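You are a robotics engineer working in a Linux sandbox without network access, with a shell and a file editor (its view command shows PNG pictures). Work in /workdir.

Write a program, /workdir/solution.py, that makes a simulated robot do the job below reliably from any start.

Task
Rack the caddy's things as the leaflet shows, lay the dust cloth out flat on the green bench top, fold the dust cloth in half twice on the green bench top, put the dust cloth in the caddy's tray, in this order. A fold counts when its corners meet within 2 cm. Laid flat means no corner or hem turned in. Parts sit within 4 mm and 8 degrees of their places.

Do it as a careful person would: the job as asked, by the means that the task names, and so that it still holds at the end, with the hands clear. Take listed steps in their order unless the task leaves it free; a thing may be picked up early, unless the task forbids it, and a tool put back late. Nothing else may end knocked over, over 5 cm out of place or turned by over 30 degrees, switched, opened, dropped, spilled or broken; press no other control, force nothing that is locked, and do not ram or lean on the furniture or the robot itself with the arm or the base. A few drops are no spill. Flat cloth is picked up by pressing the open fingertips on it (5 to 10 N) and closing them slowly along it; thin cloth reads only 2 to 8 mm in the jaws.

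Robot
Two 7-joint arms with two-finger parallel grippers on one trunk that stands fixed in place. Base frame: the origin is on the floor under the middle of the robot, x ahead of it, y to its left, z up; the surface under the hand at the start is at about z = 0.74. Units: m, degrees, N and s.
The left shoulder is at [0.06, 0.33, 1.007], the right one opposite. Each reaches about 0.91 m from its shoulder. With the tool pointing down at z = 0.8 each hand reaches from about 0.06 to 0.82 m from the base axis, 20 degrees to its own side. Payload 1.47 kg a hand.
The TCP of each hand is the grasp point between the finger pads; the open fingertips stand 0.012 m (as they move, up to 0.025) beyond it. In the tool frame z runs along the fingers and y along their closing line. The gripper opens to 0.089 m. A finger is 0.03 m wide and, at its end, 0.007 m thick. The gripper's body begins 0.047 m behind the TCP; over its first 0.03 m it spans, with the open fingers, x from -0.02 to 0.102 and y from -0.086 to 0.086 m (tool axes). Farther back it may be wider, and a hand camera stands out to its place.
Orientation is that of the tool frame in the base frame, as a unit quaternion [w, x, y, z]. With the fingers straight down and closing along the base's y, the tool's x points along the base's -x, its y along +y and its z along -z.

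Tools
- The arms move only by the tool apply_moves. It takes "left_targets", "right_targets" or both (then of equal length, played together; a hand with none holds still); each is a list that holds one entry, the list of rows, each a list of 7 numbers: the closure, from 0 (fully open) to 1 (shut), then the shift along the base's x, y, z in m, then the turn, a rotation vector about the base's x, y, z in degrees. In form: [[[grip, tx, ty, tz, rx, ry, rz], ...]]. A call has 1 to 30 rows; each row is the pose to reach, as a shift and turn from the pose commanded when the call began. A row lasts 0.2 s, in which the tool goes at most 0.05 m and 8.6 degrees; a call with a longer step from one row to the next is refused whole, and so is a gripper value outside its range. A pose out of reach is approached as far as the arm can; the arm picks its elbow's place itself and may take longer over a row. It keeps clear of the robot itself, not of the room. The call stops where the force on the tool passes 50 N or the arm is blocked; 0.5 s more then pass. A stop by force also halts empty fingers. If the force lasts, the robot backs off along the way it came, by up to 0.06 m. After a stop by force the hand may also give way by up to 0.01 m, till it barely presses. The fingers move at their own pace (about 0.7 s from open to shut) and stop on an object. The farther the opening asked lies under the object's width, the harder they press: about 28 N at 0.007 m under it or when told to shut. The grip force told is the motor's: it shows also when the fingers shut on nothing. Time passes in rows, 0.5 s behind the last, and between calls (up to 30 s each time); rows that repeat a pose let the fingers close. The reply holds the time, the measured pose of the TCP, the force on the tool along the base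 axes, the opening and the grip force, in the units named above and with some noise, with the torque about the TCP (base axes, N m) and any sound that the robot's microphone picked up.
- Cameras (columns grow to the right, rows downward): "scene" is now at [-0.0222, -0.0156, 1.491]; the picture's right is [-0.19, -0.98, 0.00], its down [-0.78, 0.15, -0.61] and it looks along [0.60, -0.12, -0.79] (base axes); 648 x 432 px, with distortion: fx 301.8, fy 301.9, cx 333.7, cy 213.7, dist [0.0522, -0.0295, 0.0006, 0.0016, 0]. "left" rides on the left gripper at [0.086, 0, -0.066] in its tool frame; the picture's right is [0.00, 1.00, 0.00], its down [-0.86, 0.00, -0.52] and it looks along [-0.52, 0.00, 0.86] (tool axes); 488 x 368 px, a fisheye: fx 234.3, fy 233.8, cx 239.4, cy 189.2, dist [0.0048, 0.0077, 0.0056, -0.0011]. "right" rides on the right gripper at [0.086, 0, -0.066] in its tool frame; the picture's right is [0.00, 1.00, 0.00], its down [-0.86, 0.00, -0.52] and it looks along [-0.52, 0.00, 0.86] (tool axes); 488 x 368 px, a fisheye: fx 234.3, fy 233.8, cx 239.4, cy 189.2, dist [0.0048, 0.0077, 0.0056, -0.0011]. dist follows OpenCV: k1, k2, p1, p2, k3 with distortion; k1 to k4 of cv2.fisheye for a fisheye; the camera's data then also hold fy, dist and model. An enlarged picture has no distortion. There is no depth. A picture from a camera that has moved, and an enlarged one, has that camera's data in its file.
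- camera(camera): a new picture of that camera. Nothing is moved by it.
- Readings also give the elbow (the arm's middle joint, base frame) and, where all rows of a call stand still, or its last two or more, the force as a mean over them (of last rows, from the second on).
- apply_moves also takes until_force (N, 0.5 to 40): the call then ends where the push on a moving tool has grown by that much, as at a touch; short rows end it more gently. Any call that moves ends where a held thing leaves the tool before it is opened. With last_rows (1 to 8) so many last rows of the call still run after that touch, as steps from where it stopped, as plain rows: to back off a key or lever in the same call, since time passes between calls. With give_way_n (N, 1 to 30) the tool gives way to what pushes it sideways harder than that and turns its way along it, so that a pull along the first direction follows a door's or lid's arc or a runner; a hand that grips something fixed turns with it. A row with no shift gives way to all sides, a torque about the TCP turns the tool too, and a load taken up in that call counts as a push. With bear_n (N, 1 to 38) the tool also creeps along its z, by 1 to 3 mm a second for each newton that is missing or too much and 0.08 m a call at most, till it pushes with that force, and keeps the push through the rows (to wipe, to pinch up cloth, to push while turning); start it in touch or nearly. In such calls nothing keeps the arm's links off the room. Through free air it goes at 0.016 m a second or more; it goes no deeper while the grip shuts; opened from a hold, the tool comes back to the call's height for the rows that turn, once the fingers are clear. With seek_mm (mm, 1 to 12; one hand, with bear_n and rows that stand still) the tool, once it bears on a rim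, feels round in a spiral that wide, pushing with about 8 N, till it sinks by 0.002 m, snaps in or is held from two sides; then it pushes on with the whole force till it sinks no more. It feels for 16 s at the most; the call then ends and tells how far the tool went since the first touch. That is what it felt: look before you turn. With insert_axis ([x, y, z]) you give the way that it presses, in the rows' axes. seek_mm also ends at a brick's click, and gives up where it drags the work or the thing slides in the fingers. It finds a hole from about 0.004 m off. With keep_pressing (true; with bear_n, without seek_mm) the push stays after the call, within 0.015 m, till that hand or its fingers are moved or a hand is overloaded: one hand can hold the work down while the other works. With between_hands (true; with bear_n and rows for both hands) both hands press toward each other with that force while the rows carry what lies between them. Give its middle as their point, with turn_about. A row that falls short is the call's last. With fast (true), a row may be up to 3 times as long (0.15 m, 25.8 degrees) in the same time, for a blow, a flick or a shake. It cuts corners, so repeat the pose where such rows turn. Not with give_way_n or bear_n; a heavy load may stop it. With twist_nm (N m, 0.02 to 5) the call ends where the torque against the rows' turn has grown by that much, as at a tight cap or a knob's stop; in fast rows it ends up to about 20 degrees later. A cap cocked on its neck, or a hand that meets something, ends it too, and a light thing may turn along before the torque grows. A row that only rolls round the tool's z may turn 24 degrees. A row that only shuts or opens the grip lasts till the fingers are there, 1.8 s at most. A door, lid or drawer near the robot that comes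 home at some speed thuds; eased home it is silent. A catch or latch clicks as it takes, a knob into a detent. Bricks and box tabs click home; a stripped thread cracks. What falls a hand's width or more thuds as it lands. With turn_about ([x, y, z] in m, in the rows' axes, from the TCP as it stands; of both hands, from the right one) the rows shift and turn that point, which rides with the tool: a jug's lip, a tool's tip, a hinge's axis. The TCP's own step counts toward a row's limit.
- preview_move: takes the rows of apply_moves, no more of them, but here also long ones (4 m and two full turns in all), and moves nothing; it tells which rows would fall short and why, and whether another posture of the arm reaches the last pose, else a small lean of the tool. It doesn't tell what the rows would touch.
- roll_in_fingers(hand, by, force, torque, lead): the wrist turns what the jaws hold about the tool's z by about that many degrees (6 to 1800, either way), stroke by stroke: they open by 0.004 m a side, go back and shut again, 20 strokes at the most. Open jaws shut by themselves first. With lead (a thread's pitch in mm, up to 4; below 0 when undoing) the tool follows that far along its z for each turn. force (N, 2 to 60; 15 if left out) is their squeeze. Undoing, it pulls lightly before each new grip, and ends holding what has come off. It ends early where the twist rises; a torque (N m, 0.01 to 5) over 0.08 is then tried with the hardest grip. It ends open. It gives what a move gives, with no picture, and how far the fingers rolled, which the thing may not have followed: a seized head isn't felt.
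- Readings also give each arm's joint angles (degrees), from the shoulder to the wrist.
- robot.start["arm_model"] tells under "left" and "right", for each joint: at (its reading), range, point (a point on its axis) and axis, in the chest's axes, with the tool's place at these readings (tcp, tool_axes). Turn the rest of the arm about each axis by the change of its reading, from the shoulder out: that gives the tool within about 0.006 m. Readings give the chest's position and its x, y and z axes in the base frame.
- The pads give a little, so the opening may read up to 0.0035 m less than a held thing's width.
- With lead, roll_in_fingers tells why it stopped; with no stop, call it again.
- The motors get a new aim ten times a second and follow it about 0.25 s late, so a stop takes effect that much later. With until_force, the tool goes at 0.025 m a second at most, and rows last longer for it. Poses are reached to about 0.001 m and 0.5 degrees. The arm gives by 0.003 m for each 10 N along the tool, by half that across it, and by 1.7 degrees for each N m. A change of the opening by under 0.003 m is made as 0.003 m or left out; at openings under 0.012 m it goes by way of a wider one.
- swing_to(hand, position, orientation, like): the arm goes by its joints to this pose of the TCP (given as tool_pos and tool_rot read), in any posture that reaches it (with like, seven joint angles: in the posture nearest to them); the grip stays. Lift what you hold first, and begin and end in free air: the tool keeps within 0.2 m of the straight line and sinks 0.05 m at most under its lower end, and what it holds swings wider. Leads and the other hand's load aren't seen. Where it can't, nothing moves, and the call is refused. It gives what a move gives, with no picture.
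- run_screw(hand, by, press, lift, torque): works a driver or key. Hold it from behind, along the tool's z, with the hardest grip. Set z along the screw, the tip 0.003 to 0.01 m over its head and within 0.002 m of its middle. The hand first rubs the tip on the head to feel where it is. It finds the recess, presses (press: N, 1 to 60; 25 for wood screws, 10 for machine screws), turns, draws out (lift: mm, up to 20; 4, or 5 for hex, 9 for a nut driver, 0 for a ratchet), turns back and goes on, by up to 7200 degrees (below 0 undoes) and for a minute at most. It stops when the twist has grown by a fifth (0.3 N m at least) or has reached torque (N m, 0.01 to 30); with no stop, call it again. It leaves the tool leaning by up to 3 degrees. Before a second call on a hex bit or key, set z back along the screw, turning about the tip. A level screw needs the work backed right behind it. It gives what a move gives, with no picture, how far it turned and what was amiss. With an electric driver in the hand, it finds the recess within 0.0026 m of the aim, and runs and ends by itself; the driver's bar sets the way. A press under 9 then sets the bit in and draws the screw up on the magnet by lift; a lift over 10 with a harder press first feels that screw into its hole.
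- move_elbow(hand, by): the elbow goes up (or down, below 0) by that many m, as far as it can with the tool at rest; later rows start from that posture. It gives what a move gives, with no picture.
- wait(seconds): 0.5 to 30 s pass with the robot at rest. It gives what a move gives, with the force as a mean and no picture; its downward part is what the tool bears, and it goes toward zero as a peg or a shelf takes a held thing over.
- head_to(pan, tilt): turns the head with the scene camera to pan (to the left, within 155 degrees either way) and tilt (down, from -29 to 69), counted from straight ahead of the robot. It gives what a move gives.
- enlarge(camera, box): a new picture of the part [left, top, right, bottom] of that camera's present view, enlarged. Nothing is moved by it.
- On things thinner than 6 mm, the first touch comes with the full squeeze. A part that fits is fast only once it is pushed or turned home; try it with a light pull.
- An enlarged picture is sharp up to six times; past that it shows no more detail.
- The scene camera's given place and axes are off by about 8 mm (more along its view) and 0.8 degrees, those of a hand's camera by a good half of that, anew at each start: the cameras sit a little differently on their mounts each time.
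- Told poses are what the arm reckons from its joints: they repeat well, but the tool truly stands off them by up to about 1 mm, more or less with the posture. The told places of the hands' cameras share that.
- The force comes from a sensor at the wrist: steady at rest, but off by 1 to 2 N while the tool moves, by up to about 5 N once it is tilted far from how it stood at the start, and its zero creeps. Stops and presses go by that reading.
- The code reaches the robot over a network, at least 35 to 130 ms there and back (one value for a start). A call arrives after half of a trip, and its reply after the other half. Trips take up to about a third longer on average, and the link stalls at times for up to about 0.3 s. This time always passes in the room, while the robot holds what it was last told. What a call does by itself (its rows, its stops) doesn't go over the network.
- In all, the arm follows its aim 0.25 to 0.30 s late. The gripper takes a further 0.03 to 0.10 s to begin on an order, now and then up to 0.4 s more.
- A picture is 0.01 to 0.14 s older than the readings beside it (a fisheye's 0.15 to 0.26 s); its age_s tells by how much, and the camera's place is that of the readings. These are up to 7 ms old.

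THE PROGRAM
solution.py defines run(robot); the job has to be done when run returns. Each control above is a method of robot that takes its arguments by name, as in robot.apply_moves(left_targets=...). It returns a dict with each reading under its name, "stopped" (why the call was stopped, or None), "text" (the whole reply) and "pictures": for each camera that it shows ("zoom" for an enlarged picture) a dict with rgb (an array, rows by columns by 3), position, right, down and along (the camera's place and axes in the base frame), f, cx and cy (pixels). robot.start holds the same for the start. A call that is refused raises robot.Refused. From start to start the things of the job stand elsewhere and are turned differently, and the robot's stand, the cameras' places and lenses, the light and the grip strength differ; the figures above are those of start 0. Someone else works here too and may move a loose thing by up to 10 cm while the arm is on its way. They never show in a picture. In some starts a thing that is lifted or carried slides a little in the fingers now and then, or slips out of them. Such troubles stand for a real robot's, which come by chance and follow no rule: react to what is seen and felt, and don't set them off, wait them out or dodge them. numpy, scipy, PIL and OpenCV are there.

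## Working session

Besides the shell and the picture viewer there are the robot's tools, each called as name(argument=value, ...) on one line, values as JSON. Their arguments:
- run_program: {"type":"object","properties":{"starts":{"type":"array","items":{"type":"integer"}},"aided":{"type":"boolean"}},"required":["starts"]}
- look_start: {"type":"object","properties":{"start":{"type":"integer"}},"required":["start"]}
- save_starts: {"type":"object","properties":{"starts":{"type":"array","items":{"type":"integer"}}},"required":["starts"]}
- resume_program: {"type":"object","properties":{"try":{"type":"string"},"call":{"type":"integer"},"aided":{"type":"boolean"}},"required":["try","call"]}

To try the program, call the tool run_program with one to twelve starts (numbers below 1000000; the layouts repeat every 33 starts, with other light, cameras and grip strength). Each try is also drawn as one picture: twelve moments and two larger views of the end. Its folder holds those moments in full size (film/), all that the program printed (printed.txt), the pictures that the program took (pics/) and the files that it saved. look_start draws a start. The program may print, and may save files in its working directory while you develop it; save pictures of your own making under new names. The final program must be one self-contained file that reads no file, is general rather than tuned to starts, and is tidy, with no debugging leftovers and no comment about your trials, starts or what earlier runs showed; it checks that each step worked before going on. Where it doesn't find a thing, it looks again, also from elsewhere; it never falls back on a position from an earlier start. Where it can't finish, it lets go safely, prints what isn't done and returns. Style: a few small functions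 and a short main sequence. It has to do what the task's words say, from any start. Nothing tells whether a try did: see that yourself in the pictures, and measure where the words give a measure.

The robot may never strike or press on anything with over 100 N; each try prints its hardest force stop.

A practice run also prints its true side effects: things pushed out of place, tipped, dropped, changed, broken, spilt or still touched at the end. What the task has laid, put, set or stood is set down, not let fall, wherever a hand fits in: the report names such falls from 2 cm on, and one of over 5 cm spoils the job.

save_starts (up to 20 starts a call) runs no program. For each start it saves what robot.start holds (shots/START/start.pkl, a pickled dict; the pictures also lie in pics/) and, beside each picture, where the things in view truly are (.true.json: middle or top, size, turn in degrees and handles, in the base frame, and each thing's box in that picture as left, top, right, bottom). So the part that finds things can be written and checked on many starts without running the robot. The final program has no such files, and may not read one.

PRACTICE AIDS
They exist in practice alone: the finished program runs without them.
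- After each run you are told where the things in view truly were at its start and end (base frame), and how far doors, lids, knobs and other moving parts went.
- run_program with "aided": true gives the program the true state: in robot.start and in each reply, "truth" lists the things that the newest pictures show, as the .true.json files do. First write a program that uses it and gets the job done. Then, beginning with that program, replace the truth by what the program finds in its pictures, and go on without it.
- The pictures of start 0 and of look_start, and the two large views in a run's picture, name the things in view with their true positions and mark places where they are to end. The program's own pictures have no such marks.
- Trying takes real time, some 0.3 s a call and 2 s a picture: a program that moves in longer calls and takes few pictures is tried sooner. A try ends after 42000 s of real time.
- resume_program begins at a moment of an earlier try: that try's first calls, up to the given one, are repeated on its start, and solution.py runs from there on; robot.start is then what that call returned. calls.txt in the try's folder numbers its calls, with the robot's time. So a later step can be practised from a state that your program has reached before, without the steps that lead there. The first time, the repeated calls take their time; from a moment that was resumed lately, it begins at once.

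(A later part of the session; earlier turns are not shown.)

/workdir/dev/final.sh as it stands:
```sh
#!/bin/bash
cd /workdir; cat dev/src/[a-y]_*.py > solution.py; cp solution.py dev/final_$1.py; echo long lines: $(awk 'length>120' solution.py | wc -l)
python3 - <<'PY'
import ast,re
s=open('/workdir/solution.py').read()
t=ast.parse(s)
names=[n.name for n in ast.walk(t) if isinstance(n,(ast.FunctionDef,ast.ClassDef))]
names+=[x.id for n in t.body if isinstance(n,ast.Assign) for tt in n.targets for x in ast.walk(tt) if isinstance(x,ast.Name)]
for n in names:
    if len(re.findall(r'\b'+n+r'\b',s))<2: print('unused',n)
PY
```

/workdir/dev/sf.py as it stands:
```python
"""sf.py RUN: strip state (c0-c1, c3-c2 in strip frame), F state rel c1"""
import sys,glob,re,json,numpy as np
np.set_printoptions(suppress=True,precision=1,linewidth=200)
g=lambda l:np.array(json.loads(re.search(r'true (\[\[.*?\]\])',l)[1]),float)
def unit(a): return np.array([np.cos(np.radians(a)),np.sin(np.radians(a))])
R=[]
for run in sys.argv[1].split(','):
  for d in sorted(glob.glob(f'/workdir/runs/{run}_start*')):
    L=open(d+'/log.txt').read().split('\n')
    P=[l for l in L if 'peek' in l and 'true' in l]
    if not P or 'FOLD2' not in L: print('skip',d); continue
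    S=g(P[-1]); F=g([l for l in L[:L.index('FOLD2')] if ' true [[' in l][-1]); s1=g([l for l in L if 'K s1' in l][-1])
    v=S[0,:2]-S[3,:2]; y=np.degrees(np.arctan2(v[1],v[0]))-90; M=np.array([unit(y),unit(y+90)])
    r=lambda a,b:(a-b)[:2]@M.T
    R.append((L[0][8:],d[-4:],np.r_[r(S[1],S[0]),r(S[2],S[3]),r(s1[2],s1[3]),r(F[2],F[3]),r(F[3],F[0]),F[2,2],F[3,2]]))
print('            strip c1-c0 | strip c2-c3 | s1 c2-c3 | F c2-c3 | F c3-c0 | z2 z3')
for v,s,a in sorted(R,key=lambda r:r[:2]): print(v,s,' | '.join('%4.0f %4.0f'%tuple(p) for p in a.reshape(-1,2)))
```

```bash
cd /workdir; ls runs | grep 062; cd dev; ./py sg.py 062 | cut -c1-200; ./py sf.py 062 | cut -c1-220
```

```text
050_start1062
062_start686
062_start689
062_start693
062_start700
062_start701
062_start702
062_start703
062_start704
062_start705
062_start706
062_start707
062_start708
062 t700 edge 0.35 | L off  -7.2 ->    1 | R off  -5.1 y  22 len 342 ->   -2  c2 [-32.  -7.] c3 [-29. -12.] w 0.0029 [90.0, -0.0, -0.0]
062 t701 edge 0.45 | L off  -4.7 ->   -1 | R off  -5.0 y  23 len 340 ->    0  c2 [-23.   0.] c3 [-23.  -2.] w 0.0024 [91.0, 0.0, 0.0]
062 t702 edge 0.40 | L off  -3.8 ->   -1 | R off  -4.7 y  23 len 342 ->   -0  c2 [-27.  -2.] c3 [-26.  -4.] w 0.0025 [90.0, -0.0, -0.0]
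062 t686 edge 0.40 | L off  -0.5 ->   -1 | R off  -2.1 y  25 len 341 ->   -2  c2 [-32.  -6.] c3 [-30.  -7.] w 0.0024 [91.0, 0.0, 0.0]
062 t689 edge 0.50 | L off   3.0 ->   -1 | R off   0.5 y  24 len 340 ->   -1  c2 [-28.  -4.] c3 [-26.  -7.] w 0.0027 [90.0, -0.0, 0.0]
062 t704 edge 0.35 | L off   3.1 ->   -1 | R off   1.2 y  22 len 341 ->   -1  c2 [-28.  -3.] c3 [-26.  -5.] w 0.0024 [90.0, -0.0, -0.0]
062 t693 edge 0.40 | L off   0.0 ->   -1 | R off   1.3 y  24 len 340 ->   -1  c2 [-28.  -5.] c3 [-27.  -7.] w 0.0024 [90.0, 0.0, -0.0]
062 t705 edge 0.40 | L off   5.9 ->   -0 | R off   2.5 y  24 len 338 ->   -2  c2 [-22.  -2.] c3 [-20.  -3.] w 0.0028 [90.0, 0.0, 0.0]
062 t703 edge 0.40 | L off   3.8 ->   -1 | R off   3.9 y  18 len 342 ->   -1  c2 [-28.  -4.] c3 [-27.  -5.] w 0.0028 [90.0, 0.0, -0.0]
062 t708 edge 0.45 | L off   5.0 ->   -3 | R off   5.2 y  20 len 340 ->   -1  c2 [-25.  -1.] c3 [-24.  -5.] w 0.0024 [90.0, -0.0, 0.0]
062 t707 edge 0.25 | L off   9.0 ->  -38 | R off   6.7 y  24 len 341 ->    2  c2 [-28.  -6.] c3 [-26.  -9.] w 0.0024 [90.0, -0.0, 0.0]
062 t706 edge 0.50 | L off   6.8 ->    1 | R off   8.0 y  24 len 342 ->  -20  c2 [-30. -27.] c3 [-11.   0.] w 0.0023 [90.0, -0.0, 0.0]
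            strip c1-c0 | strip c2-c3 | s1 c2-c3 | F c2-c3 | F c3-c0 | z2 z3
o+0 t686   -1   -9 |   -2   -4 |   -4   -2 |   -7   -5 |    2   -3 |    7    8
o+0 t689   -1   -9 |   -1   -5 |   -6   -2 |  -10   -7 |   -6   -5 |    1    6
o+0 t693   -1   -7 |   -1    2 |   -5   -6 |  -11  -11 |    5   -4 |    7    5
o+3 t703   -1   -9 |   -1   -3 |   -4   -1 |   -6   -6 |   -1   -9 |    3    6
o+3 t704   -1  -11 |   -1   -6 |   -6   -1 |  -10   -3 |    1  -12 |    8    9
o+3 t705   -0   -9 |   -2   -1 |   -6   -4 |  -10   -5 |    6   -7 |    4    6
o+6 t706    1    7 |  -20   15 |   -7  -20 |   -5  -21 |   31    7 |   29    5
o+6 t707  -38  -30 |    2  -22 |   -2   19 |   -5   23 |  -28  -26 |    1   10
o+6 t708   -3   -9 |   -1   -3 |   -4   -1 |   -6   -6 |   -5  -10 |    6    9
o-6 t700    1  -12 |   -2   -5 |   -5   -1 |   -6    1 |  -11  -11 |    1    6
o-6 t701   -1   -9 |    0   -1 |   -4   -5 |   -7   -7 |   -3   -9 |   10    9
o-6 t702   -1  -10 |   -0   -5 |   -5   -3 |   -9   -5 |    2  -11 |   10    9
```

```bash
cd /workdir; cat dev/m_062.py; cat dev/src/f_cloth.py
```

```text
VARIANT='f'
def look(rig,tag):
    rig.call('enlarge',camera='scene',box=[100,100,548,400]); _corners(rig,'K '+tag)
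_gh=grip_hem
def grip_hem(rig,hand,hold):
    _gh(rig,hand,hold)
    if hand=='right': look(rig,'grip2')
_cc=check_cloth_held
def check_cloth_held(rig,hands):
    who=sys._getframe(1).f_code.co_name
    if who=='fold_again': rig.view('left'); _corners(rig,'K s1')
    if who=='lay_packet': rig.view('right'); _tray(rig,'K laid')
    _cc(rig,hands)

OFF={700:-.006,701:-.006,702:-.006,703:.003,704:.003,705:.003,706:.006,707:.006,708:.006}.get(START,0); VARIANT='o%+d'%(OFF*1000)
def zoom(rig,X,r):
    if not hasattr(rig,'head'): rig.head=rig.view('scene')
    u,v=rig.head.pixels(np.array(X)); k=302*r/distance(X,rig.head.position)
    rig.call('enlarge',camera='scene',box=[int(max(0,u-1.5*k)),int(max(0,v-k)),int(min(648,u+1.5*k)),int(min(432,v+k))])
def pinch_middle(rig, outline):
    middles = {hand: (outline.corner(NEAR, side) + outline.corner(FAR, side)) / 2 + OFF*AWAY for hand, side in SIDE.items()}
    way = heading(middles["left"] - middles["right"])
    holds = {hand: pressing(hand, middles[hand] - side * FLAP * unit(way), BENCH_Z + 0.002, way + 90 * side + 90, PINCH)
             for hand, side in SIDE.items()}
    pinch(rig, holds, gap=0.012)
    rig.view('right'); zoom(rig,rig.pose('right').moved(0.05*LEFT)[:3],0.2); _corners(rig,'Q pinched')
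_fo=follow
def follow(rig,pairs,**k):
    if sys._getframe(1).f_code.co_name=='fold_once':
        zoom(rig,rig.pose('right').moved(0.1*LEFT,-0.07)[:3],0.2); _corners(rig,'Q hanging'); _log(rig,'Q hands',SIDE)
    _fo(rig,pairs,**k)
_lp=lay_packet
def lay_packet(rig,caddy):
    rig.view('right'); _tray(rig,'Q hang2'); _log(rig,'Q hand'); _lp(rig,caddy)


# -------------------------------------------------------- handling the cloth

HEM_GRIP = 0.026  # how much of a hem the fingers take when it juts over the bench's edge
INSET = 0.03  # from the folded cloth's corners to the hold on its hems
PINCH = 0.05  # how much cloth the fingers gather for the first fold
FLAP = 0.021  # from a pinch's middle to the hem beside it
ELBOW_OUT = {"left": [35, 50, 30, 100, -85, 55, -147],  # postures in which a hand can lean far over at the edge
             "right": [-10, 40, 60, 140, -118, 66, 52]}
VIEW_BOX = [60, 40, 420, 280]


class Zone(NamedTuple):
    """The free part of the bench: its near edge and its middle."""
    edge: float
    y: float


def finger_end(width):
    """How far the fingers stand beyond the TCP at this opening."""
    return np.interp(width, [0, 0.035, 0.05, 0.07, OPEN], [TIP, TIP, 0.0228, 0.0184, 0.012])


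def with_width(pose, width, still):
    """The pose at another opening, with the finger on the side still staying where it is."""
    _, closing, fingers = pose.rotation.as_matrix().T
    shift = (closing * np.sign(closing[:2] @ still) * (pose.width - width) / 2
             + fingers * (finger_end(pose.width) - finger_end(width)))
    return pose.moved(shift[:2], shift[2]).but(width=width)


def poses(rig, hands=SIDE):
    return {hand: rig.pose(hand) for hand in hands}


def follow(rig, pairs, **options):
    rig.move({hand: [pair[hand] for pair in pairs] for hand in SIDE}, **options)


def check_cloth_held(rig, hands):
    if any(map(rig.empty, hands)):
        raise Failed("the cloth is not in the fingers")


def withdraw(rig):
    """Takes both hands up and apart."""
    rig.move({hand: in_reach(hand, pose.moved(0.03 * SIDE[hand] * LEFT).but(z=max(pose.z, 0.87)))
              for hand, pose in poses(rig).items()})
    rig.swing("left", Pose(0.4, 0.45, 1.0, 0))
    rig.swing("right", Pose(0.45, -0.2, 1.02, 0))
    rig.move({hand: pose.but(width=OPEN) for hand, pose in poses(rig).items()})


def set_down(rig):
    """Lowers whatever the hands hold till it touches, and lets it go."""
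    loaded = poses(rig, [hand for hand in SIDE if rig.presses(hand) and not rig.empty(hand)])
    if loaded:
        rig.move({hand: in_reach(hand, pose.but(z=min(pose.z, BENCH_Z + 0.012))) for hand, pose in loaded.items()},
                 until_force=3)
    for hand in SIDE:
        rig.let_go(hand, min(rig.gap(hand) + 0.015, OPEN), HOVER_Z)


def look_down(rig, xy, yaw=0.0, hand="right"):
    pose = Pose(*xy - 0.045 * unit(yaw), 1.045, yaw, *12 * unit(yaw))
    too_far = distance(pose.xy, SHOULDER[hand][:2]) - 0.82
    rig.move({hand: in_reach(hand, pose.moved(-max(too_far, 0) * unit(yaw)), unit(yaw))}, rest=1)
    return rig.view(hand, VIEW_BOX)


def find_heap(rig, edge):
    return Outline(rig.view("scene"), (edge + 0.26, 0.2), (0.25, 0.45), 0.76)


def see_cloth(rig, zone):
    withdraw(rig)
    middle = np.array([zone.edge + CLOTH / 2, zone.y])
    return Outline(look_down(rig, middle), middle, CLOTH / 2 + 0.04, BENCH_Z + 0.002)


def see_corner(rig, strip, side, turn):
    """Looks at the strip's corner on this side from close by, with the left hand turned so; gives it and the view."""
    guess, yaw = np.r_[placed((0, side * CLOTH / 2), strip), strip[2]], strip[2] + turn
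    lean = 20 * (side < 0)  # away from the right hand
    up, back = 0.14 * unit(lean)
    spot = placed((-back, 0), guess) - CAMERA_OFFSET * unit(yaw)
    rig.move({"left": Pose(*spot, BENCH_Z + up, yaw, *lean * unit(strip[2]))}, rest=1)
    view = rig.view("left")
    return Outline(view, guess[:2], 0.045, BENCH_Z + 0.002, strip[2], darkest=0.55).square_corner(guess), view


def see_strip(rig, strip):
    """Measures the frame of the middle of the hems. The camera's error cancels between looks turned both ways."""
    rig.move({"left": in_reach("left", rig.pose("left").moved(0.03 * LEFT, 0.06))})
    (left, _), (right, _), (again, view) = (see_corner(rig, strip, *way) for way in ((1, -90), (-1, -90), (1, 90)))
    if Outline(view, placed((0.09, 0.12), strip), (0.13, 0.09), BENCH_Z + 0.004, strip[2]).size[0] > CLOTH / 2 + 0.02:
        raise Failed("the hems of the first fold do not meet")
    return np.r_[(right + again) / 2, heading(left - right) - 90]


def see_packet(rig, zone):
    """Looks at the cloth after its second fold."""
    middle = np.array([zone.edge + 0.05, zone.y + CLOTH / 4])
    packet = Outline(look_down(rig, middle), middle, 0.2, BENCH_Z + 0.005)
    if packet.size.max() > CLOTH / 2 + 0.02:
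        raise Failed("the hems of the second fold do not meet")
    return packet


def pressing(hand, xy, z, yaw, width, lean=0):
    """A pose with both fingertips on the plane z, turned from yaw no more than reaching it takes."""
    for turn in range(0, 40, 4):
        way = unit(wrap(yaw + SIDE[hand] * turn, bearing(hand, xy), 180))
        pose = in_reach(hand, Pose(*xy, z, yaw + SIDE[hand] * turn, *lean * way, width), way, headroom=0.06)
        tilt = np.hypot(pose.lean_x, pose.lean_y)
        if tilt < 47 and reaches(hand, pose.moved(up=0.06)):
            return pose.moved(up=0.015 * np.sin(np.radians(tilt)))
    raise Failed("the cloth is out of reach")


def touch_down(rig, holds, gap):
    rig.move({hand: [in_reach(hand, hold.but(z=0.88)), hold.moved(up=0.04), hold.moved(up=gap)]
              for hand, hold in holds.items()})
    for hand, hold in holds.items():
        if not rig.move({hand: hold.moved(up=-0.012)}, step=0.005, until_force=3):
            raise Failed("the fingers felt nothing under them")


def pinch(rig, holds, gap):
    """Pinches the cloth up with these hands, wider and harder with one that missed it."""
    for force in (8, 9, 10):
        touch_down(rig, holds, gap)
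        rig.move(poses(rig, holds), rest=3, bear_n=force)
        rig.move({hand: [pose.but(width=pose.width / 2), pose.but(width=0)]
                  for hand, pose in poses(rig, holds).items()}, rest=4, bear_n=force)
        rig.move({hand: pose.moved(up=0.03) for hand, pose in poses(rig, holds).items()}, step=0.015)
        holds = {hand: hold.but(width=hold.width + 0.008) for hand, hold in holds.items() if rig.empty(hand)}
        if not holds:
            return
    raise Failed("the cloth could not be pinched up")


def push_back_leaflet(rig, zone):
    """Nudges the leaflet's stand back where it leaves the cloth no room."""
    for _ in range(3):
        x, y = nearest_obstacle(look_down(rig, np.array([zone.edge + CLOTH / 2, zone.y])), zone)
        if x > zone.edge + CLOTH + 0.017:
            return
        hand = "left" if y > 0 else "right"
        end = in_reach(hand, Pose(zone.edge + CLOTH + 0.01, y, BENCH_Z + 0.008, -90 * SIDE[hand], 30, 0, 0), AWAY)
        above = end.but(x=x - 0.075).moved(up=0.1)
        withdraw(rig)
        rig.move({hand: [above, end.but(x=x - 0.035)]})
        rig.move({hand: end}, until_force=15)
        rig.move({hand: above})
        withdraw(rig)
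        rig.park("left")


def pinch_corners(rig, xy):
    """Pinches up the two near corners of the cloth that lies about xy."""
    heap = Outline(look_down(rig, xy, bearing("right", xy)), xy, 0.25, 0.75)
    holds = {}
    for hand, inset, lean in (("left", 0.01, 0), ("right", 0.02, 30)):
        spot = heap.corner(NEAR, SIDE[hand]) + turned((0.029, -SIDE[hand] * inset), heap.yaw)
        holds[hand] = pressing(hand, spot, 0.7465, heap.yaw + 92, 0.045, lean)
    for hand in ("right", "left"):
        rig.swing(hand, in_reach(hand, holds[hand].but(z=0.9)))
    pinch(rig, holds, gap=0.03)


def hang_and_lay(rig, zone):
    """Hangs the cloth taut from its held corners and lays it toward the robot.

    The hands open beyond the bench's edge, where the pinched hem can spring out.
    """
    start = poses(rig)
    span = start["left"].xy - start["right"].xy
    middle, half, askew = start["right"].xy + span / 2, distance(span, 0) / 2 - 0.004, wrap(heading(span) - 90)

    def pair(xy, z, half, askew=0.0):
        arm = half * unit(90 + askew)
        return {hand: in_reach(hand, Pose(*xy + SIDE[hand] * arm, z, 90 * round(pose.yaw / 90) + askew, width=0))
                for hand, pose in start.items()}

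    free = np.array([0.52, zone.y + 0.01])  # the right hand holds farther from its side than the left one
    rig.move({hand: in_reach(hand, pose.but(z=0.93)) for hand, pose in start.items()}, step=0.035)
    follow(rig, [pair(0.7 * middle + 0.3 * free, 1.09, half, 0.6 * askew), pair(free, 1.1, half)], step=0.04)
    check_cloth_held(rig, SIDE)
    follow(rig, [pair(free, 1.1, CLOTH / 2)], step=0.005, until_force=2)
    half = distance(rig.pose("left").xy, rig.pose("right").xy) / 2 - 0.003
    way = [pair(np.array([zone.edge + x, free[1]]), z, half)
           for x, z in ((0.3, 1.06), (0.25, 1.005), (0.02, 0.775), (-0.03, 0.75))]
    follow(rig, way[:1], step=0.035, rest=1)
    follow(rig, way[1:], step=0.025)
    check_cloth_held(rig, SIDE)
    rig.move({hand: pose.but(width=0.05) for hand, pose in poses(rig).items()}, rest=1)
    rig.move({hand: pose.moved(-0.01 * AWAY, 0.06) for hand, pose in poses(rig).items()}, step=0.02)


def draw(rig, ends, shifts):
    """Presses a fingertip of each of these hands on the cloth and draws it along by its shift, to its end."""
    touch_down(rig, {hand: end.moved(-shifts[hand]) for hand, end in ends.items()}, 0.015)
    rig.move(poses(rig, ends), rest=2, bear_n=5)
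    rig.move({hand: pose.moved(shifts[hand]) for hand, pose in poses(rig, ends).items()}, step=0.008, bear_n=5)


def draw_in(rig, zone):
    """Draws the laid cloth by its far corners till it is all on the bench; gives its outline."""
    places, ends = {}, {}
    for hand, side in SIDE.items():
        places[hand] = np.array([zone.edge + CLOTH + 0.006, zone.y + side * (CLOTH / 2 - 0.002)])
        end = Pose(*places[hand] - (0.024, side * 0.028), BENCH_Z + 0.004, -90 * side, 10, 0, 0)
        ends[hand] = in_reach(hand, end, AWAY, 0.06)
    for drawn in range(3):
        outline = see_cloth(rig, zone)
        shifts = {hand: places[hand] - outline.corner(FAR, side) for hand, side in SIDE.items()}
        if drawn == 2 or distance(list(shifts.values()), 0).max() < 0.012:
            return outline
        draw(rig, ends, shifts)


def spread_cloth(rig, zone):
    """Lays the cloth out flat; gives its outline."""
    for _ in range(3):
        with suppress(Failed):
            pinch_corners(rig, find_heap(rig, zone.edge).centre)
            hang_and_lay(rig, zone)
            outline = draw_in(rig, zone)
            if outline.dent() < 0.016:
                return outline
        set_down(rig)
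        withdraw(rig)
        rig.park("left")
    raise Failed("the cloth would not lie flat")


def pinch_middle(rig, outline):
    """Pinches the spread cloth up at both ends of its middle line."""
    middles = {hand: (outline.corner(NEAR, side) + outline.corner(FAR, side)) / 2 for hand, side in SIDE.items()}
    way = heading(middles["left"] - middles["right"])
    holds = {hand: pressing(hand, middles[hand] - side * FLAP * unit(way), BENCH_Z + 0.002, way + 90 * side + 90, PINCH)
             for hand, side in SIDE.items()}
    pinch(rig, holds, gap=0.012)


def fold_once(rig, zone):
    """Lifts the cloth by its middle line and lays it away from the robot, the right corners jutting over the edge.

    The right hand keeps hold of the crease. Gives the frame of the middle of the hems.
    """
    start, hang, askew = poses(rig), (CLOTH - PINCH) / 2, -7
    half = distance(start["left"].xy, start["right"].xy) / 2

    def pair(x, z, yaw):
        middle = (zone.edge + x - 0.007, zone.y, yaw)
        return {hand: in_reach(hand, Pose(*placed((0, side * half), middle), BENCH_Z + z, yaw - 90 * side, width=0))
                for hand, side in SIDE.items()}

    rig.move({hand: in_reach(hand, pose.but(z=BENCH_Z + hang + 0.025)) for hand, pose in start.items()}, step=0.02)
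    rig.move(pair(-0.025, hang + 0.02, 0), step=0.025, rest=1)
    follow(rig, [pair(-0.022, hang - 0.03, 0), pair(0.03, hang - 0.045, 0),
                 pair(hang - 0.045, 0.04, askew), pair(hang, 0.012, askew)], step=0.02)
    check_cloth_held(rig, SIDE)
    free_crease(rig, "left")
    return np.r_[placed((-hang - 0.003, 0), (zone.edge + hang - 0.007, zone.y, askew)), askew]


def free_crease(rig, hand):
    """Lets a pinched crease go and strokes it down."""
    rig.move({hand: rig.pose(hand).but(width=0.024)}, rest=1)
    pose = rig.pose(hand)
    stroke = ((0, 0.008), (0.03, 0.012), (0.03, 0.06))
    rig.move({hand: [in_reach(hand, pose.moved(x * AWAY, z)) for x, z in stroke]}, step=0.012)


def hem_hold(hand, zone, y):
    """A hold on hems at the bench's edge, as flat as the robot's table and its other arm let the wrist be."""
    other_arm = SHOULDER[hand][:2] * (1, -1)
    room = zone.edge - max(0.135, other_arm[0] + 0.034 + np.sqrt(max(0.125 ** 2 - (y - other_arm[1]) ** 2, 0)))
    lean = np.degrees(np.arcsin(np.clip(room / 0.27, 0.47, 0.77)))
    return Pose(zone.edge - 0.004, y, BENCH_Z + np.interp(lean, (28, 50), (0.008, 0.002)), 90, lean, 0, 0)


def grip_hem(rig, hand, hold):
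    """Comes up under the hems that jut over the edge and shuts on their faces."""
    wide = with_width(hold, 0.085, -AWAY)
    rig.swing(hand, wide.moved((-0.02, 0.06 * SIDE[hand]), 0.1), ELBOW_OUT[hand])
    under = ((-0.03, 0.07), (-0.03, -0.02), (-0.018, -0.042), (-0.002, -0.042))
    up = ((-0.002, -0.032), (-0.008, -0.022), (-0.009, -0.013), (-0.003, -0.007), (0, -0.002), (0, 0))
    rig.move({hand: [wide.moved(x * AWAY, z) for x, z in under]}, step=0.02)
    rig.move({hand: [wide.moved(x * AWAY, z) for x, z in up]}, step=0.005)
    rig.move({hand: [with_width(hold, width, -AWAY) for width in np.linspace(0.075, 0, 7)]}, rest=2)
    check_cloth_held(rig, [hand])


def free_hem(rig, hand, back):
    """Opens the upper finger and draws the lower one out from under the hems."""
    opened = with_width(rig.pose(hand), 0.03, back)
    rig.move({hand: opened}, rest=1)
    rig.move({hand: [opened.moved(x * back, z) for x, z in ((0.015, 0), (0.03, 0.02), (0.035, 0.06))]}, step=0.01)


def fold_again(rig, zone, strip):
    """Turns the right half of the strip over onto its left half, by its hems and its crease."""
    strip = see_strip(rig, strip)
    way = strip[2]
    grip_hem(rig, "left", hem_hold("left", zone, placed((0, FLAP - CLOTH / 2), strip)[1]))
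    near, far = rig.pose("left"), rig.pose("right").but(lean_x=0, lean_y=0)

    def mirrored(pose, spring):
        return (*placed(turned(pose.xy - strip[:2], -way) * (1, -1) + spring, strip), BENCH_Z)

    near_goal = Pose(*mirrored(near, (0, -0.005)), 270 + 2 * way, *min(near.lean_x, 38) * unit(2 * way), 0)
    far_goal = Pose(*mirrored(far, (-0.005, -0.013)), far.yaw - 180, width=0)

    def pair(share, turn, *heights):
        left, right = (between(a, b, share).but(z=BENCH_Z + z, yaw=between(a, b, turn).yaw)
                       for a, b, z in zip((near, far), (near_goal, far_goal), heights))
        slack = 0.012 * np.sin(np.pi * turn)  # the held hems stand across the strip while the hands turn
        return {"left": left, "right": in_reach("right", right.moved(-slack * unit(way)))}

    rise = ((0.02, 0.1, 0.025, 0.025), (0.1, 0.35, 0.065, 0.065), (0.25, 0.6, 0.11, 0.095), (0.5, 0.85, 0.13, 0.115))
    fall = ((0.6, 0.95, 0.126, 0.111), (0.75, 1, 0.108, 0.093), (0.9, 1, 0.072, 0.06), (0.97, 1, 0.048, 0.038),
            (1, 1, 0.034, 0.026), (1, 1, 0.016, 0.016))
    for keys in (rise, fall):
        follow(rig, [pair(*key) for key in keys], step=0.02, roll=True)
    check_cloth_held(rig, SIDE)
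    free_crease(rig, "right")
    free_hem(rig, "left", -unit(way))


def draw_to_edge(rig, zone):
    """Draws the folded cloth along till its corners jut over the edge; gives a hold on them."""
    for _ in range(3):
        packet = see_packet(rig, zone)
        hold = hem_hold("right", zone, packet.corner(NEAR, 1)[1] - INSET)
        jut = zone.edge - packet.near_side(hold.y)
        if jut > HEM_GRIP - 0.003:
            return hold
        end = in_reach("right", Pose(zone.edge + 0.022, hold.y - 0.015, BENCH_Z + 0.008, 90, 10, 0, 0), AWAY, 0.06)
        draw(rig, {"right": end}, {"right": (jut - HEM_GRIP - (hold.z - BENCH_Z)) * AWAY})
        rig.move({"right": rig.pose("right").moved(up=0.04)}, step=0.015)
    raise Failed("the folded cloth would not slide to the edge")


def lift_packet(rig, hold):
    """Takes the folded cloth by its four corners."""
    grip_hem(rig, "right", hold)
    hold = rig.pose("right")
    way = ((0.01, 0, 0.04, 50), (0.06, -0.03, 0.13, 35), (0.1, -0.06, 0.23, 20), (0.06, -0.06, 0.35, 15))
    rig.move({"right": [in_reach("right", hold.moved((x, y), z).but(lean_x=min(lean, hold.lean_x)))
                        for x, y, z, lean in way]}, step=0.02)
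    check_cloth_held(rig, ["right"])


def over_tray(caddy, x, y, z, lean):
    """A pose of the hand that holds the packet over the tray, with the rack not behind it."""
    ahead = bearing("right", caddy[:2])
    yaw = min(wrap(caddy[2] + np.array([0, 90, 180]), ahead), key=lambda yaw: abs(yaw - ahead + 25))
    xy = placed((x, y + CLOTH / 4 - INSET), np.r_[caddy[:2], yaw])
    return in_reach("right", Pose(*xy, TRAY_Z + z, yaw + 90, *lean * unit(yaw), 0))


def carry_packet(rig, survey):
    """Hangs the packet over the tray, following the caddy if that has been moved."""
    for _ in range(3):
        rig.move({"right": over_tray(survey.frame, 0.05, -0.06, 0.345, 15)}, step=0.025, rest=1)
        frame = fit_caddy(rig.view("right"), survey.frame)
        if frame is None or distance(frame[:2], survey.frame[:2]) < 0.01:
            return
        survey.follow(frame)


def lay_packet(rig, caddy):
    """Lays the hanging packet in the middle of the tray.

    One finger pins the packet to the tray while the other lets its corners fall back.
    """
    rig.move({"right": over_tray(caddy, 0.083, -0.065, 0.22, 15)}, step=0.025, rest=1)
    way = ((0.083, -0.065, 0.175, 15), (0.053, -0.052, 0.15, 17), (0.003, -0.025, 0.1, 20),
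           (-0.027, 0.002, 0.05, 20), (-0.042, 0.004, 0.028, 16), (-0.05, -0.004, 0.016, 12))
    rig.move({"right": [over_tray(caddy, *key) for key in way]}, step=0.015)
    end = over_tray(caddy, -0.05, -0.004, 0.004, 12)
    rig.move({"right": end}, step=0.004, until_force=2)
    check_cloth_held(rig, ["right"])
    back = unit(end.yaw + 90)
    opening = [with_width(rig.pose("right"), width, -back) for width in np.linspace(0.012, 0.034, 5)]
    rig.move({"right": opening}, rest=2)
    away = ((0.004, 0.015), (0.012, 0.06), (0.012, 0.16))
    rig.move({"right": [in_reach("right", opening[-1].moved(x * back, z)) for x, z in away]}, step=0.01)
```

```bash
cd /workdir; for s in 706 707 708; do echo == $s; grep -E "Q |K " runs/062_start$s/log.txt | cut -c1-230; done; ls runs/062_start706/pics | tail -50 | tr '\n' ' '; cat dev/sg.py
```

```text
== 706
  Q pinched true [[338, 95, 1], [41, 103, 1], [22, -235, 1], [317, -246, 1]] top 0.781 open 0.89 spread 457
  Q hanging true [[-5, 98, 10], [-22, 103, 13], [-9, -229, -5], [-17, -242, 29]] top 0.92 open 0.11 spread 345
Q hands t=389.3 l:[0.4708, 0.0791, 0.9038] [-90.0, -0.0, 0.0] F[0.2, -0.2, -0.1] T[0.02, 0.01, 0.02] w0.0023 g28.3 r:[0.4709, -0.2134, 0.905] [90.0, -0.0, 0.0] F[0.3, -0.7, 0.7] T[0.13, 0.05, 0.01] w0.0023 g28.2 
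  K s1 true [[10, 108, 1], [11, 115, 2], [41, 90, 32], [49, 109, 27]] top 0.784 open 0.24 spread 39
  K grip2 true [[-19, 101, 25], [-22, 107, 31], [-8, 85, 20], [-2, 109, 16]] top 0.774 open 0.24 spread 26
Q hang2 t 490.3 true [[-21, 41, 373], [-25, 43, 380], [-2, 47, 361], [-27, 49, 355]] top 1.126 open 0.11 spread 30
Q hand t=490.3 r:[0.589, -0.481, 1.0915] [21.0, 6.0, -14.0] F[0.1, -0.7, 0.4] T[0.12, 0.04, 0.06] w0.0043 g28.0 
K laid t 498.7 true [[-77, -57, 44], [-83, -56, 51], [-59, -51, 32], [-81, -50, 28]] top 0.797 open 0.24 spread 30
== 707
  Q pinched true [[315, 130, 1], [22, 103, 1], [43, -235, 1], [335, -211, 3]] top 0.783 open 0.89 spread 455
  Q hanging true [[-20, 130, 27], [-20, 102, -7], [-41, -231, 13], [-6, -210, 12]] top 0.92 open 0.1 spread 362
Q hands t=343.3 l:[0.222, 0.0966, 0.904] [-90.0, -0.0, 0.0] F[0.8, 0.1, -0.4] T[-0.03, 0.12, 0.01] w0.0032 g1.8 r:[0.221, -0.1966, 0.9044] [90.0, 0.0, -0.0] F[-0.7, 0.1, 0.0] T[0.01, -0.11, -0.01] w0.0024 g21.0 
  K s1 true [[36, 144, 1], [-8, 123, 1], [21, 127, 46], [20, 108, 40]] top 0.786 open 0.27 spread 49
  K grip2 true [[9, 147, 1], [-15, 116, 32], [-12, 149, 28], [-11, 122, 29]] top 0.772 open 0.28 spread 39
Q hang2 t 447.1 true [[-36, 44, 102], [44, -6, 370], [47, 26, 366], [47, 0, 366]] top 1.116 open 0.12 spread 284
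Q hand t=447.1 r:[0.6078, -0.5321, 1.0911] [93.0, 15.0, 1.0] F[-0.4, 0.3, -0.1] T[-0.04, -0.08, -0.03] w0.0036 g21.6 
K laid t 455.2 true [[-55, 9, 1], [-55, 51, 38], [-63, 79, 31], [-51, 57, 34]] top 0.806 open 0.25 spread 76
== 708
  Q pinched true [[333, 60, 1], [37, 49, 1], [42, -288, 1], [336, -281, 2]] top 0.783 open 0.9 spread 454
  Q hanging true [[-10, 63, 11], [-15, 51, 12], [-22, -280, 12], [-8, -278, 11]] top 0.92 open 0.11 spread 343
Q hands t=347.3 l:[0.4205, 0.0321, 0.9053] [-90.0, 0.0, 0.0] F[0.6, 0.0, 0.3] T[-0.03, 0.08, 0.0] w0.0024 g27.7 r:[0.4204, -0.2599, 0.9047] [90.0, -0.0, 0.0] F[0.3, 0.6, 0.1] T[-0.08, 0.01, 0.02] w0.0024 g28.1 
  K s1 true [[16, 79, 1], [12, 70, 2], [20, 61, 38], [24, 62, 36]] top 0.778 open 0.25 spread 19
  K grip2 true [[-13, 78, 4], [-12, 69, 14], [-18, 67, 22], [-14, 72, 19]] top 0.769 open 0.25 spread 12
Q hang2 t 445.8 true [[-43, -29, 354], [-47, -18, 357], [-45, -16, 367], [-47, -20, 362]] top 1.118 open 0.1 spread 18
Q hand t=445.8 r:[0.6338, -0.5204, 1.0904] [0.0, 0.0, -15.0] F[0.2, 0.3, -0.3] T[-0.06, 0.03, 0.06] w0.0049 g27.8 
K laid t 453.9 true [[60, -84, 25], [52, -74, 31], [53, -72, 41], [51, -77, 37]] top 0.792 open 0.21 spread 21
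234_zoom.json 234_zoom.png 241_right.json 241_right.png 242_scene.json 242_scene.png 243_zoom.json 243_zoom.png 246_zoom.json 246_zoom.png 252_left.json 252_left.png 254_left.json 254_left.png 258_left.json 258_left.png 266_left.json 266_left.png 276_zoom.json 276_zoom.png 277_right.json 277_right.png 278_zoom.json 278_zoom.png 280_right.json 280_right.png 283_zoom.json 283_zoom.png 290_zoom.json 290_zoom.png 296_zoom.json 296_zoom.png 299_right.json 299_right.png 300_right.json 300_right.png 304_right.json 304_right.png 309_zoom.json 309_zoom.png 310_right.json 310_right.png 311_zoom.json 311_zoom.png 313_right.json 313_right.png 321_right.json 321_right.png 324_scene.json 324_scene.png """sg.py RUN: flat state, pinch places, strip state"""
import sys,glob,re,json,numpy as np
np.set_printoptions(suppress=True,precision=1,linewidth=200)
g=lambda l:np.array(json.loads(re.search(r'true (\[\[.*?\]\])',l)[1]),float)
def unit(a): return np.array([np.cos(np.radians(a)),np.sin(np.radians(a))])
R=[]
for run in sys.argv[1].split(','):
  for d in sorted(glob.glob(f'/workdir/runs/{run}_start*')):
    try: L=open(d+'/log.txt').read().split('\n')
    except: continue
    P=[l for l in L if 'peek' in l and 'true' in l]
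    if not P or 'FLAT' not in L: continue
    i=L.index('FLAT'); A=g([l for l in L[:i] if ' true [[' in l][-1]); p=[l for l in L[i:] if l.startswith('pinched')][0]
    x0=float([l for l in L if l.startswith('zone')][0].split()[-1])
    l=np.array(json.loads(re.search(r'l:(\[.*?\])',p)[1]))*1000; r=np.array(json.loads(re.search(r'r:(\[.*?\])',p)[1]))*1000
    w=re.findall(r' w([\d.]+)',p); lean=re.findall(r'\] (\[.*?\]) F',p)
    S=g(P[-1]); v=S[0,:2]-S[3,:2]; y=np.degrees(np.arctan2(v[1],v[0]))-90; M=np.array([unit(y),unit(y+90)])
    q=lambda a,b:((a-b)[:2]@M.T)[0]
    R.append((r[0]-x0*1000-(A[2,0]+A[3,0])/2, '%s %s edge %.2f | L off %5.1f -> %4.0f | R off %5.1f y %3.0f len %3.0f -> %4.0f  c2 %s c3 %s w %s %s'%(run,d[-4:],x0,l[0]-x0*1000-(A[0,0]+A[1,0])/2,q(S[1],S[0]),r[0]-x0*1000-(A[2,0]+A[3,0])/2,r[1]-(A[2,1]+A[3,1])/2,A[3,0]-A[2,0],q(S[2],S[3]),S[2,[0,2]],S[3,[0,2]],w[1],lean[1])))
for _,s in sorted(R): print(s)
```

```bash
cd /workdir; cat > /tmp/m.py <<'E'
import cv2,glob,numpy as np,re
rows=[]
for s in (706,707,708,704):
    fs=sorted(glob.glob(f'/workdir/runs/062_start{s}/pics/*_zoom.png'))
    calls=open(f'/workdir/runs/062_start{s}/calls.txt').read().split('\n')
    # find the scene picture followed by zoom
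    sc=[f for f in sorted(glob.glob(f'/workdir/runs/062_start{s}/pics/*_scene.png'))]
    for f in sc:
        n=int(f.split('/')[-1][:3])
        z=f'/workdir/runs/062_start{s}/pics/{n+1:03d}_zoom.png'; r=f'/workdir/runs/062_start{s}/pics/{n-1:03d}_right.png'
        import os
        if os.path.exists(z) and os.path.exists(r) and n>150:
            z2=[x for x in fs if x>z][0]
            rows.append(np.hstack([cv2.resize(cv2.imread(x),(480,320)) for x in (r,z,z2)])); print(s,n); break
cv2.imwrite('/tmp/a.png',np.vstack(rows))
E
python3 /tmp/m.py
```

```text
706 242
707 222
708 229
704 249
```

View /tmp/a.png

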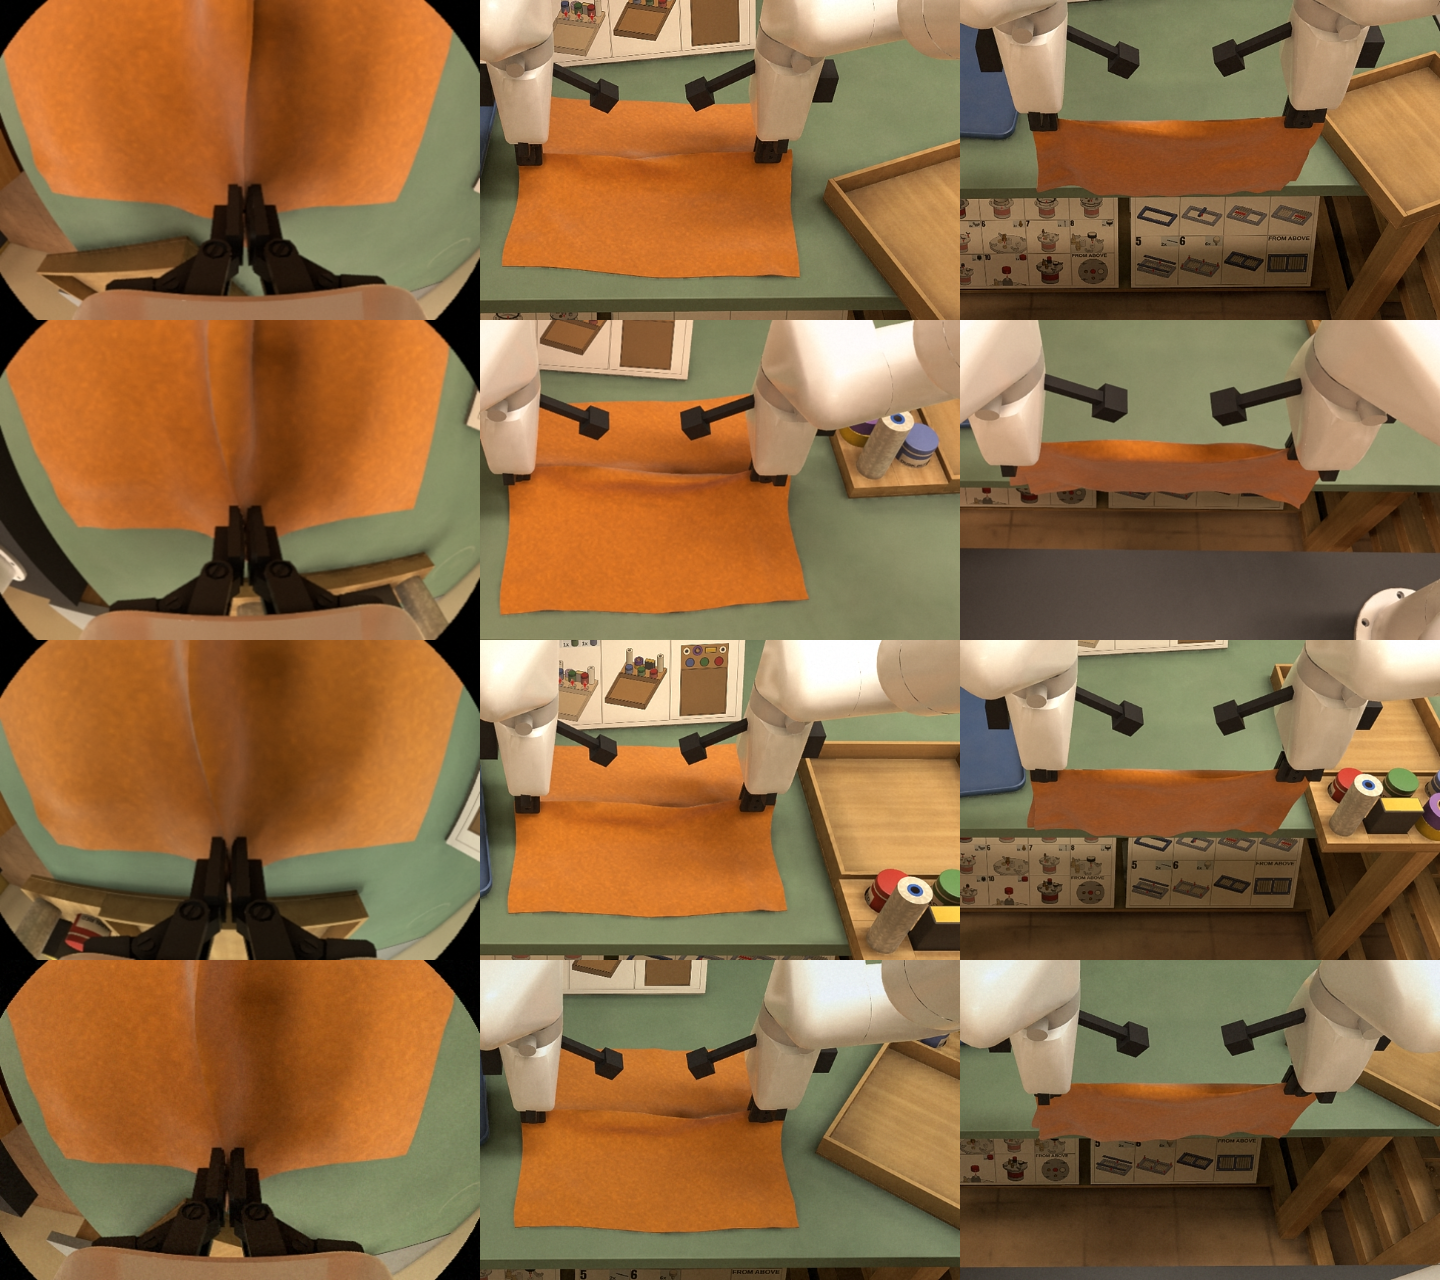

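```bash
cd /workdir; dev/final.sh v8; python3 -c "import ast;ast.parse(open('solution.py').read())"; wc -l solution.py; grep -n "truth\|open(\|_log\|START" solution.py | head
```

```text
long lines: 0
1303 solution.py
```

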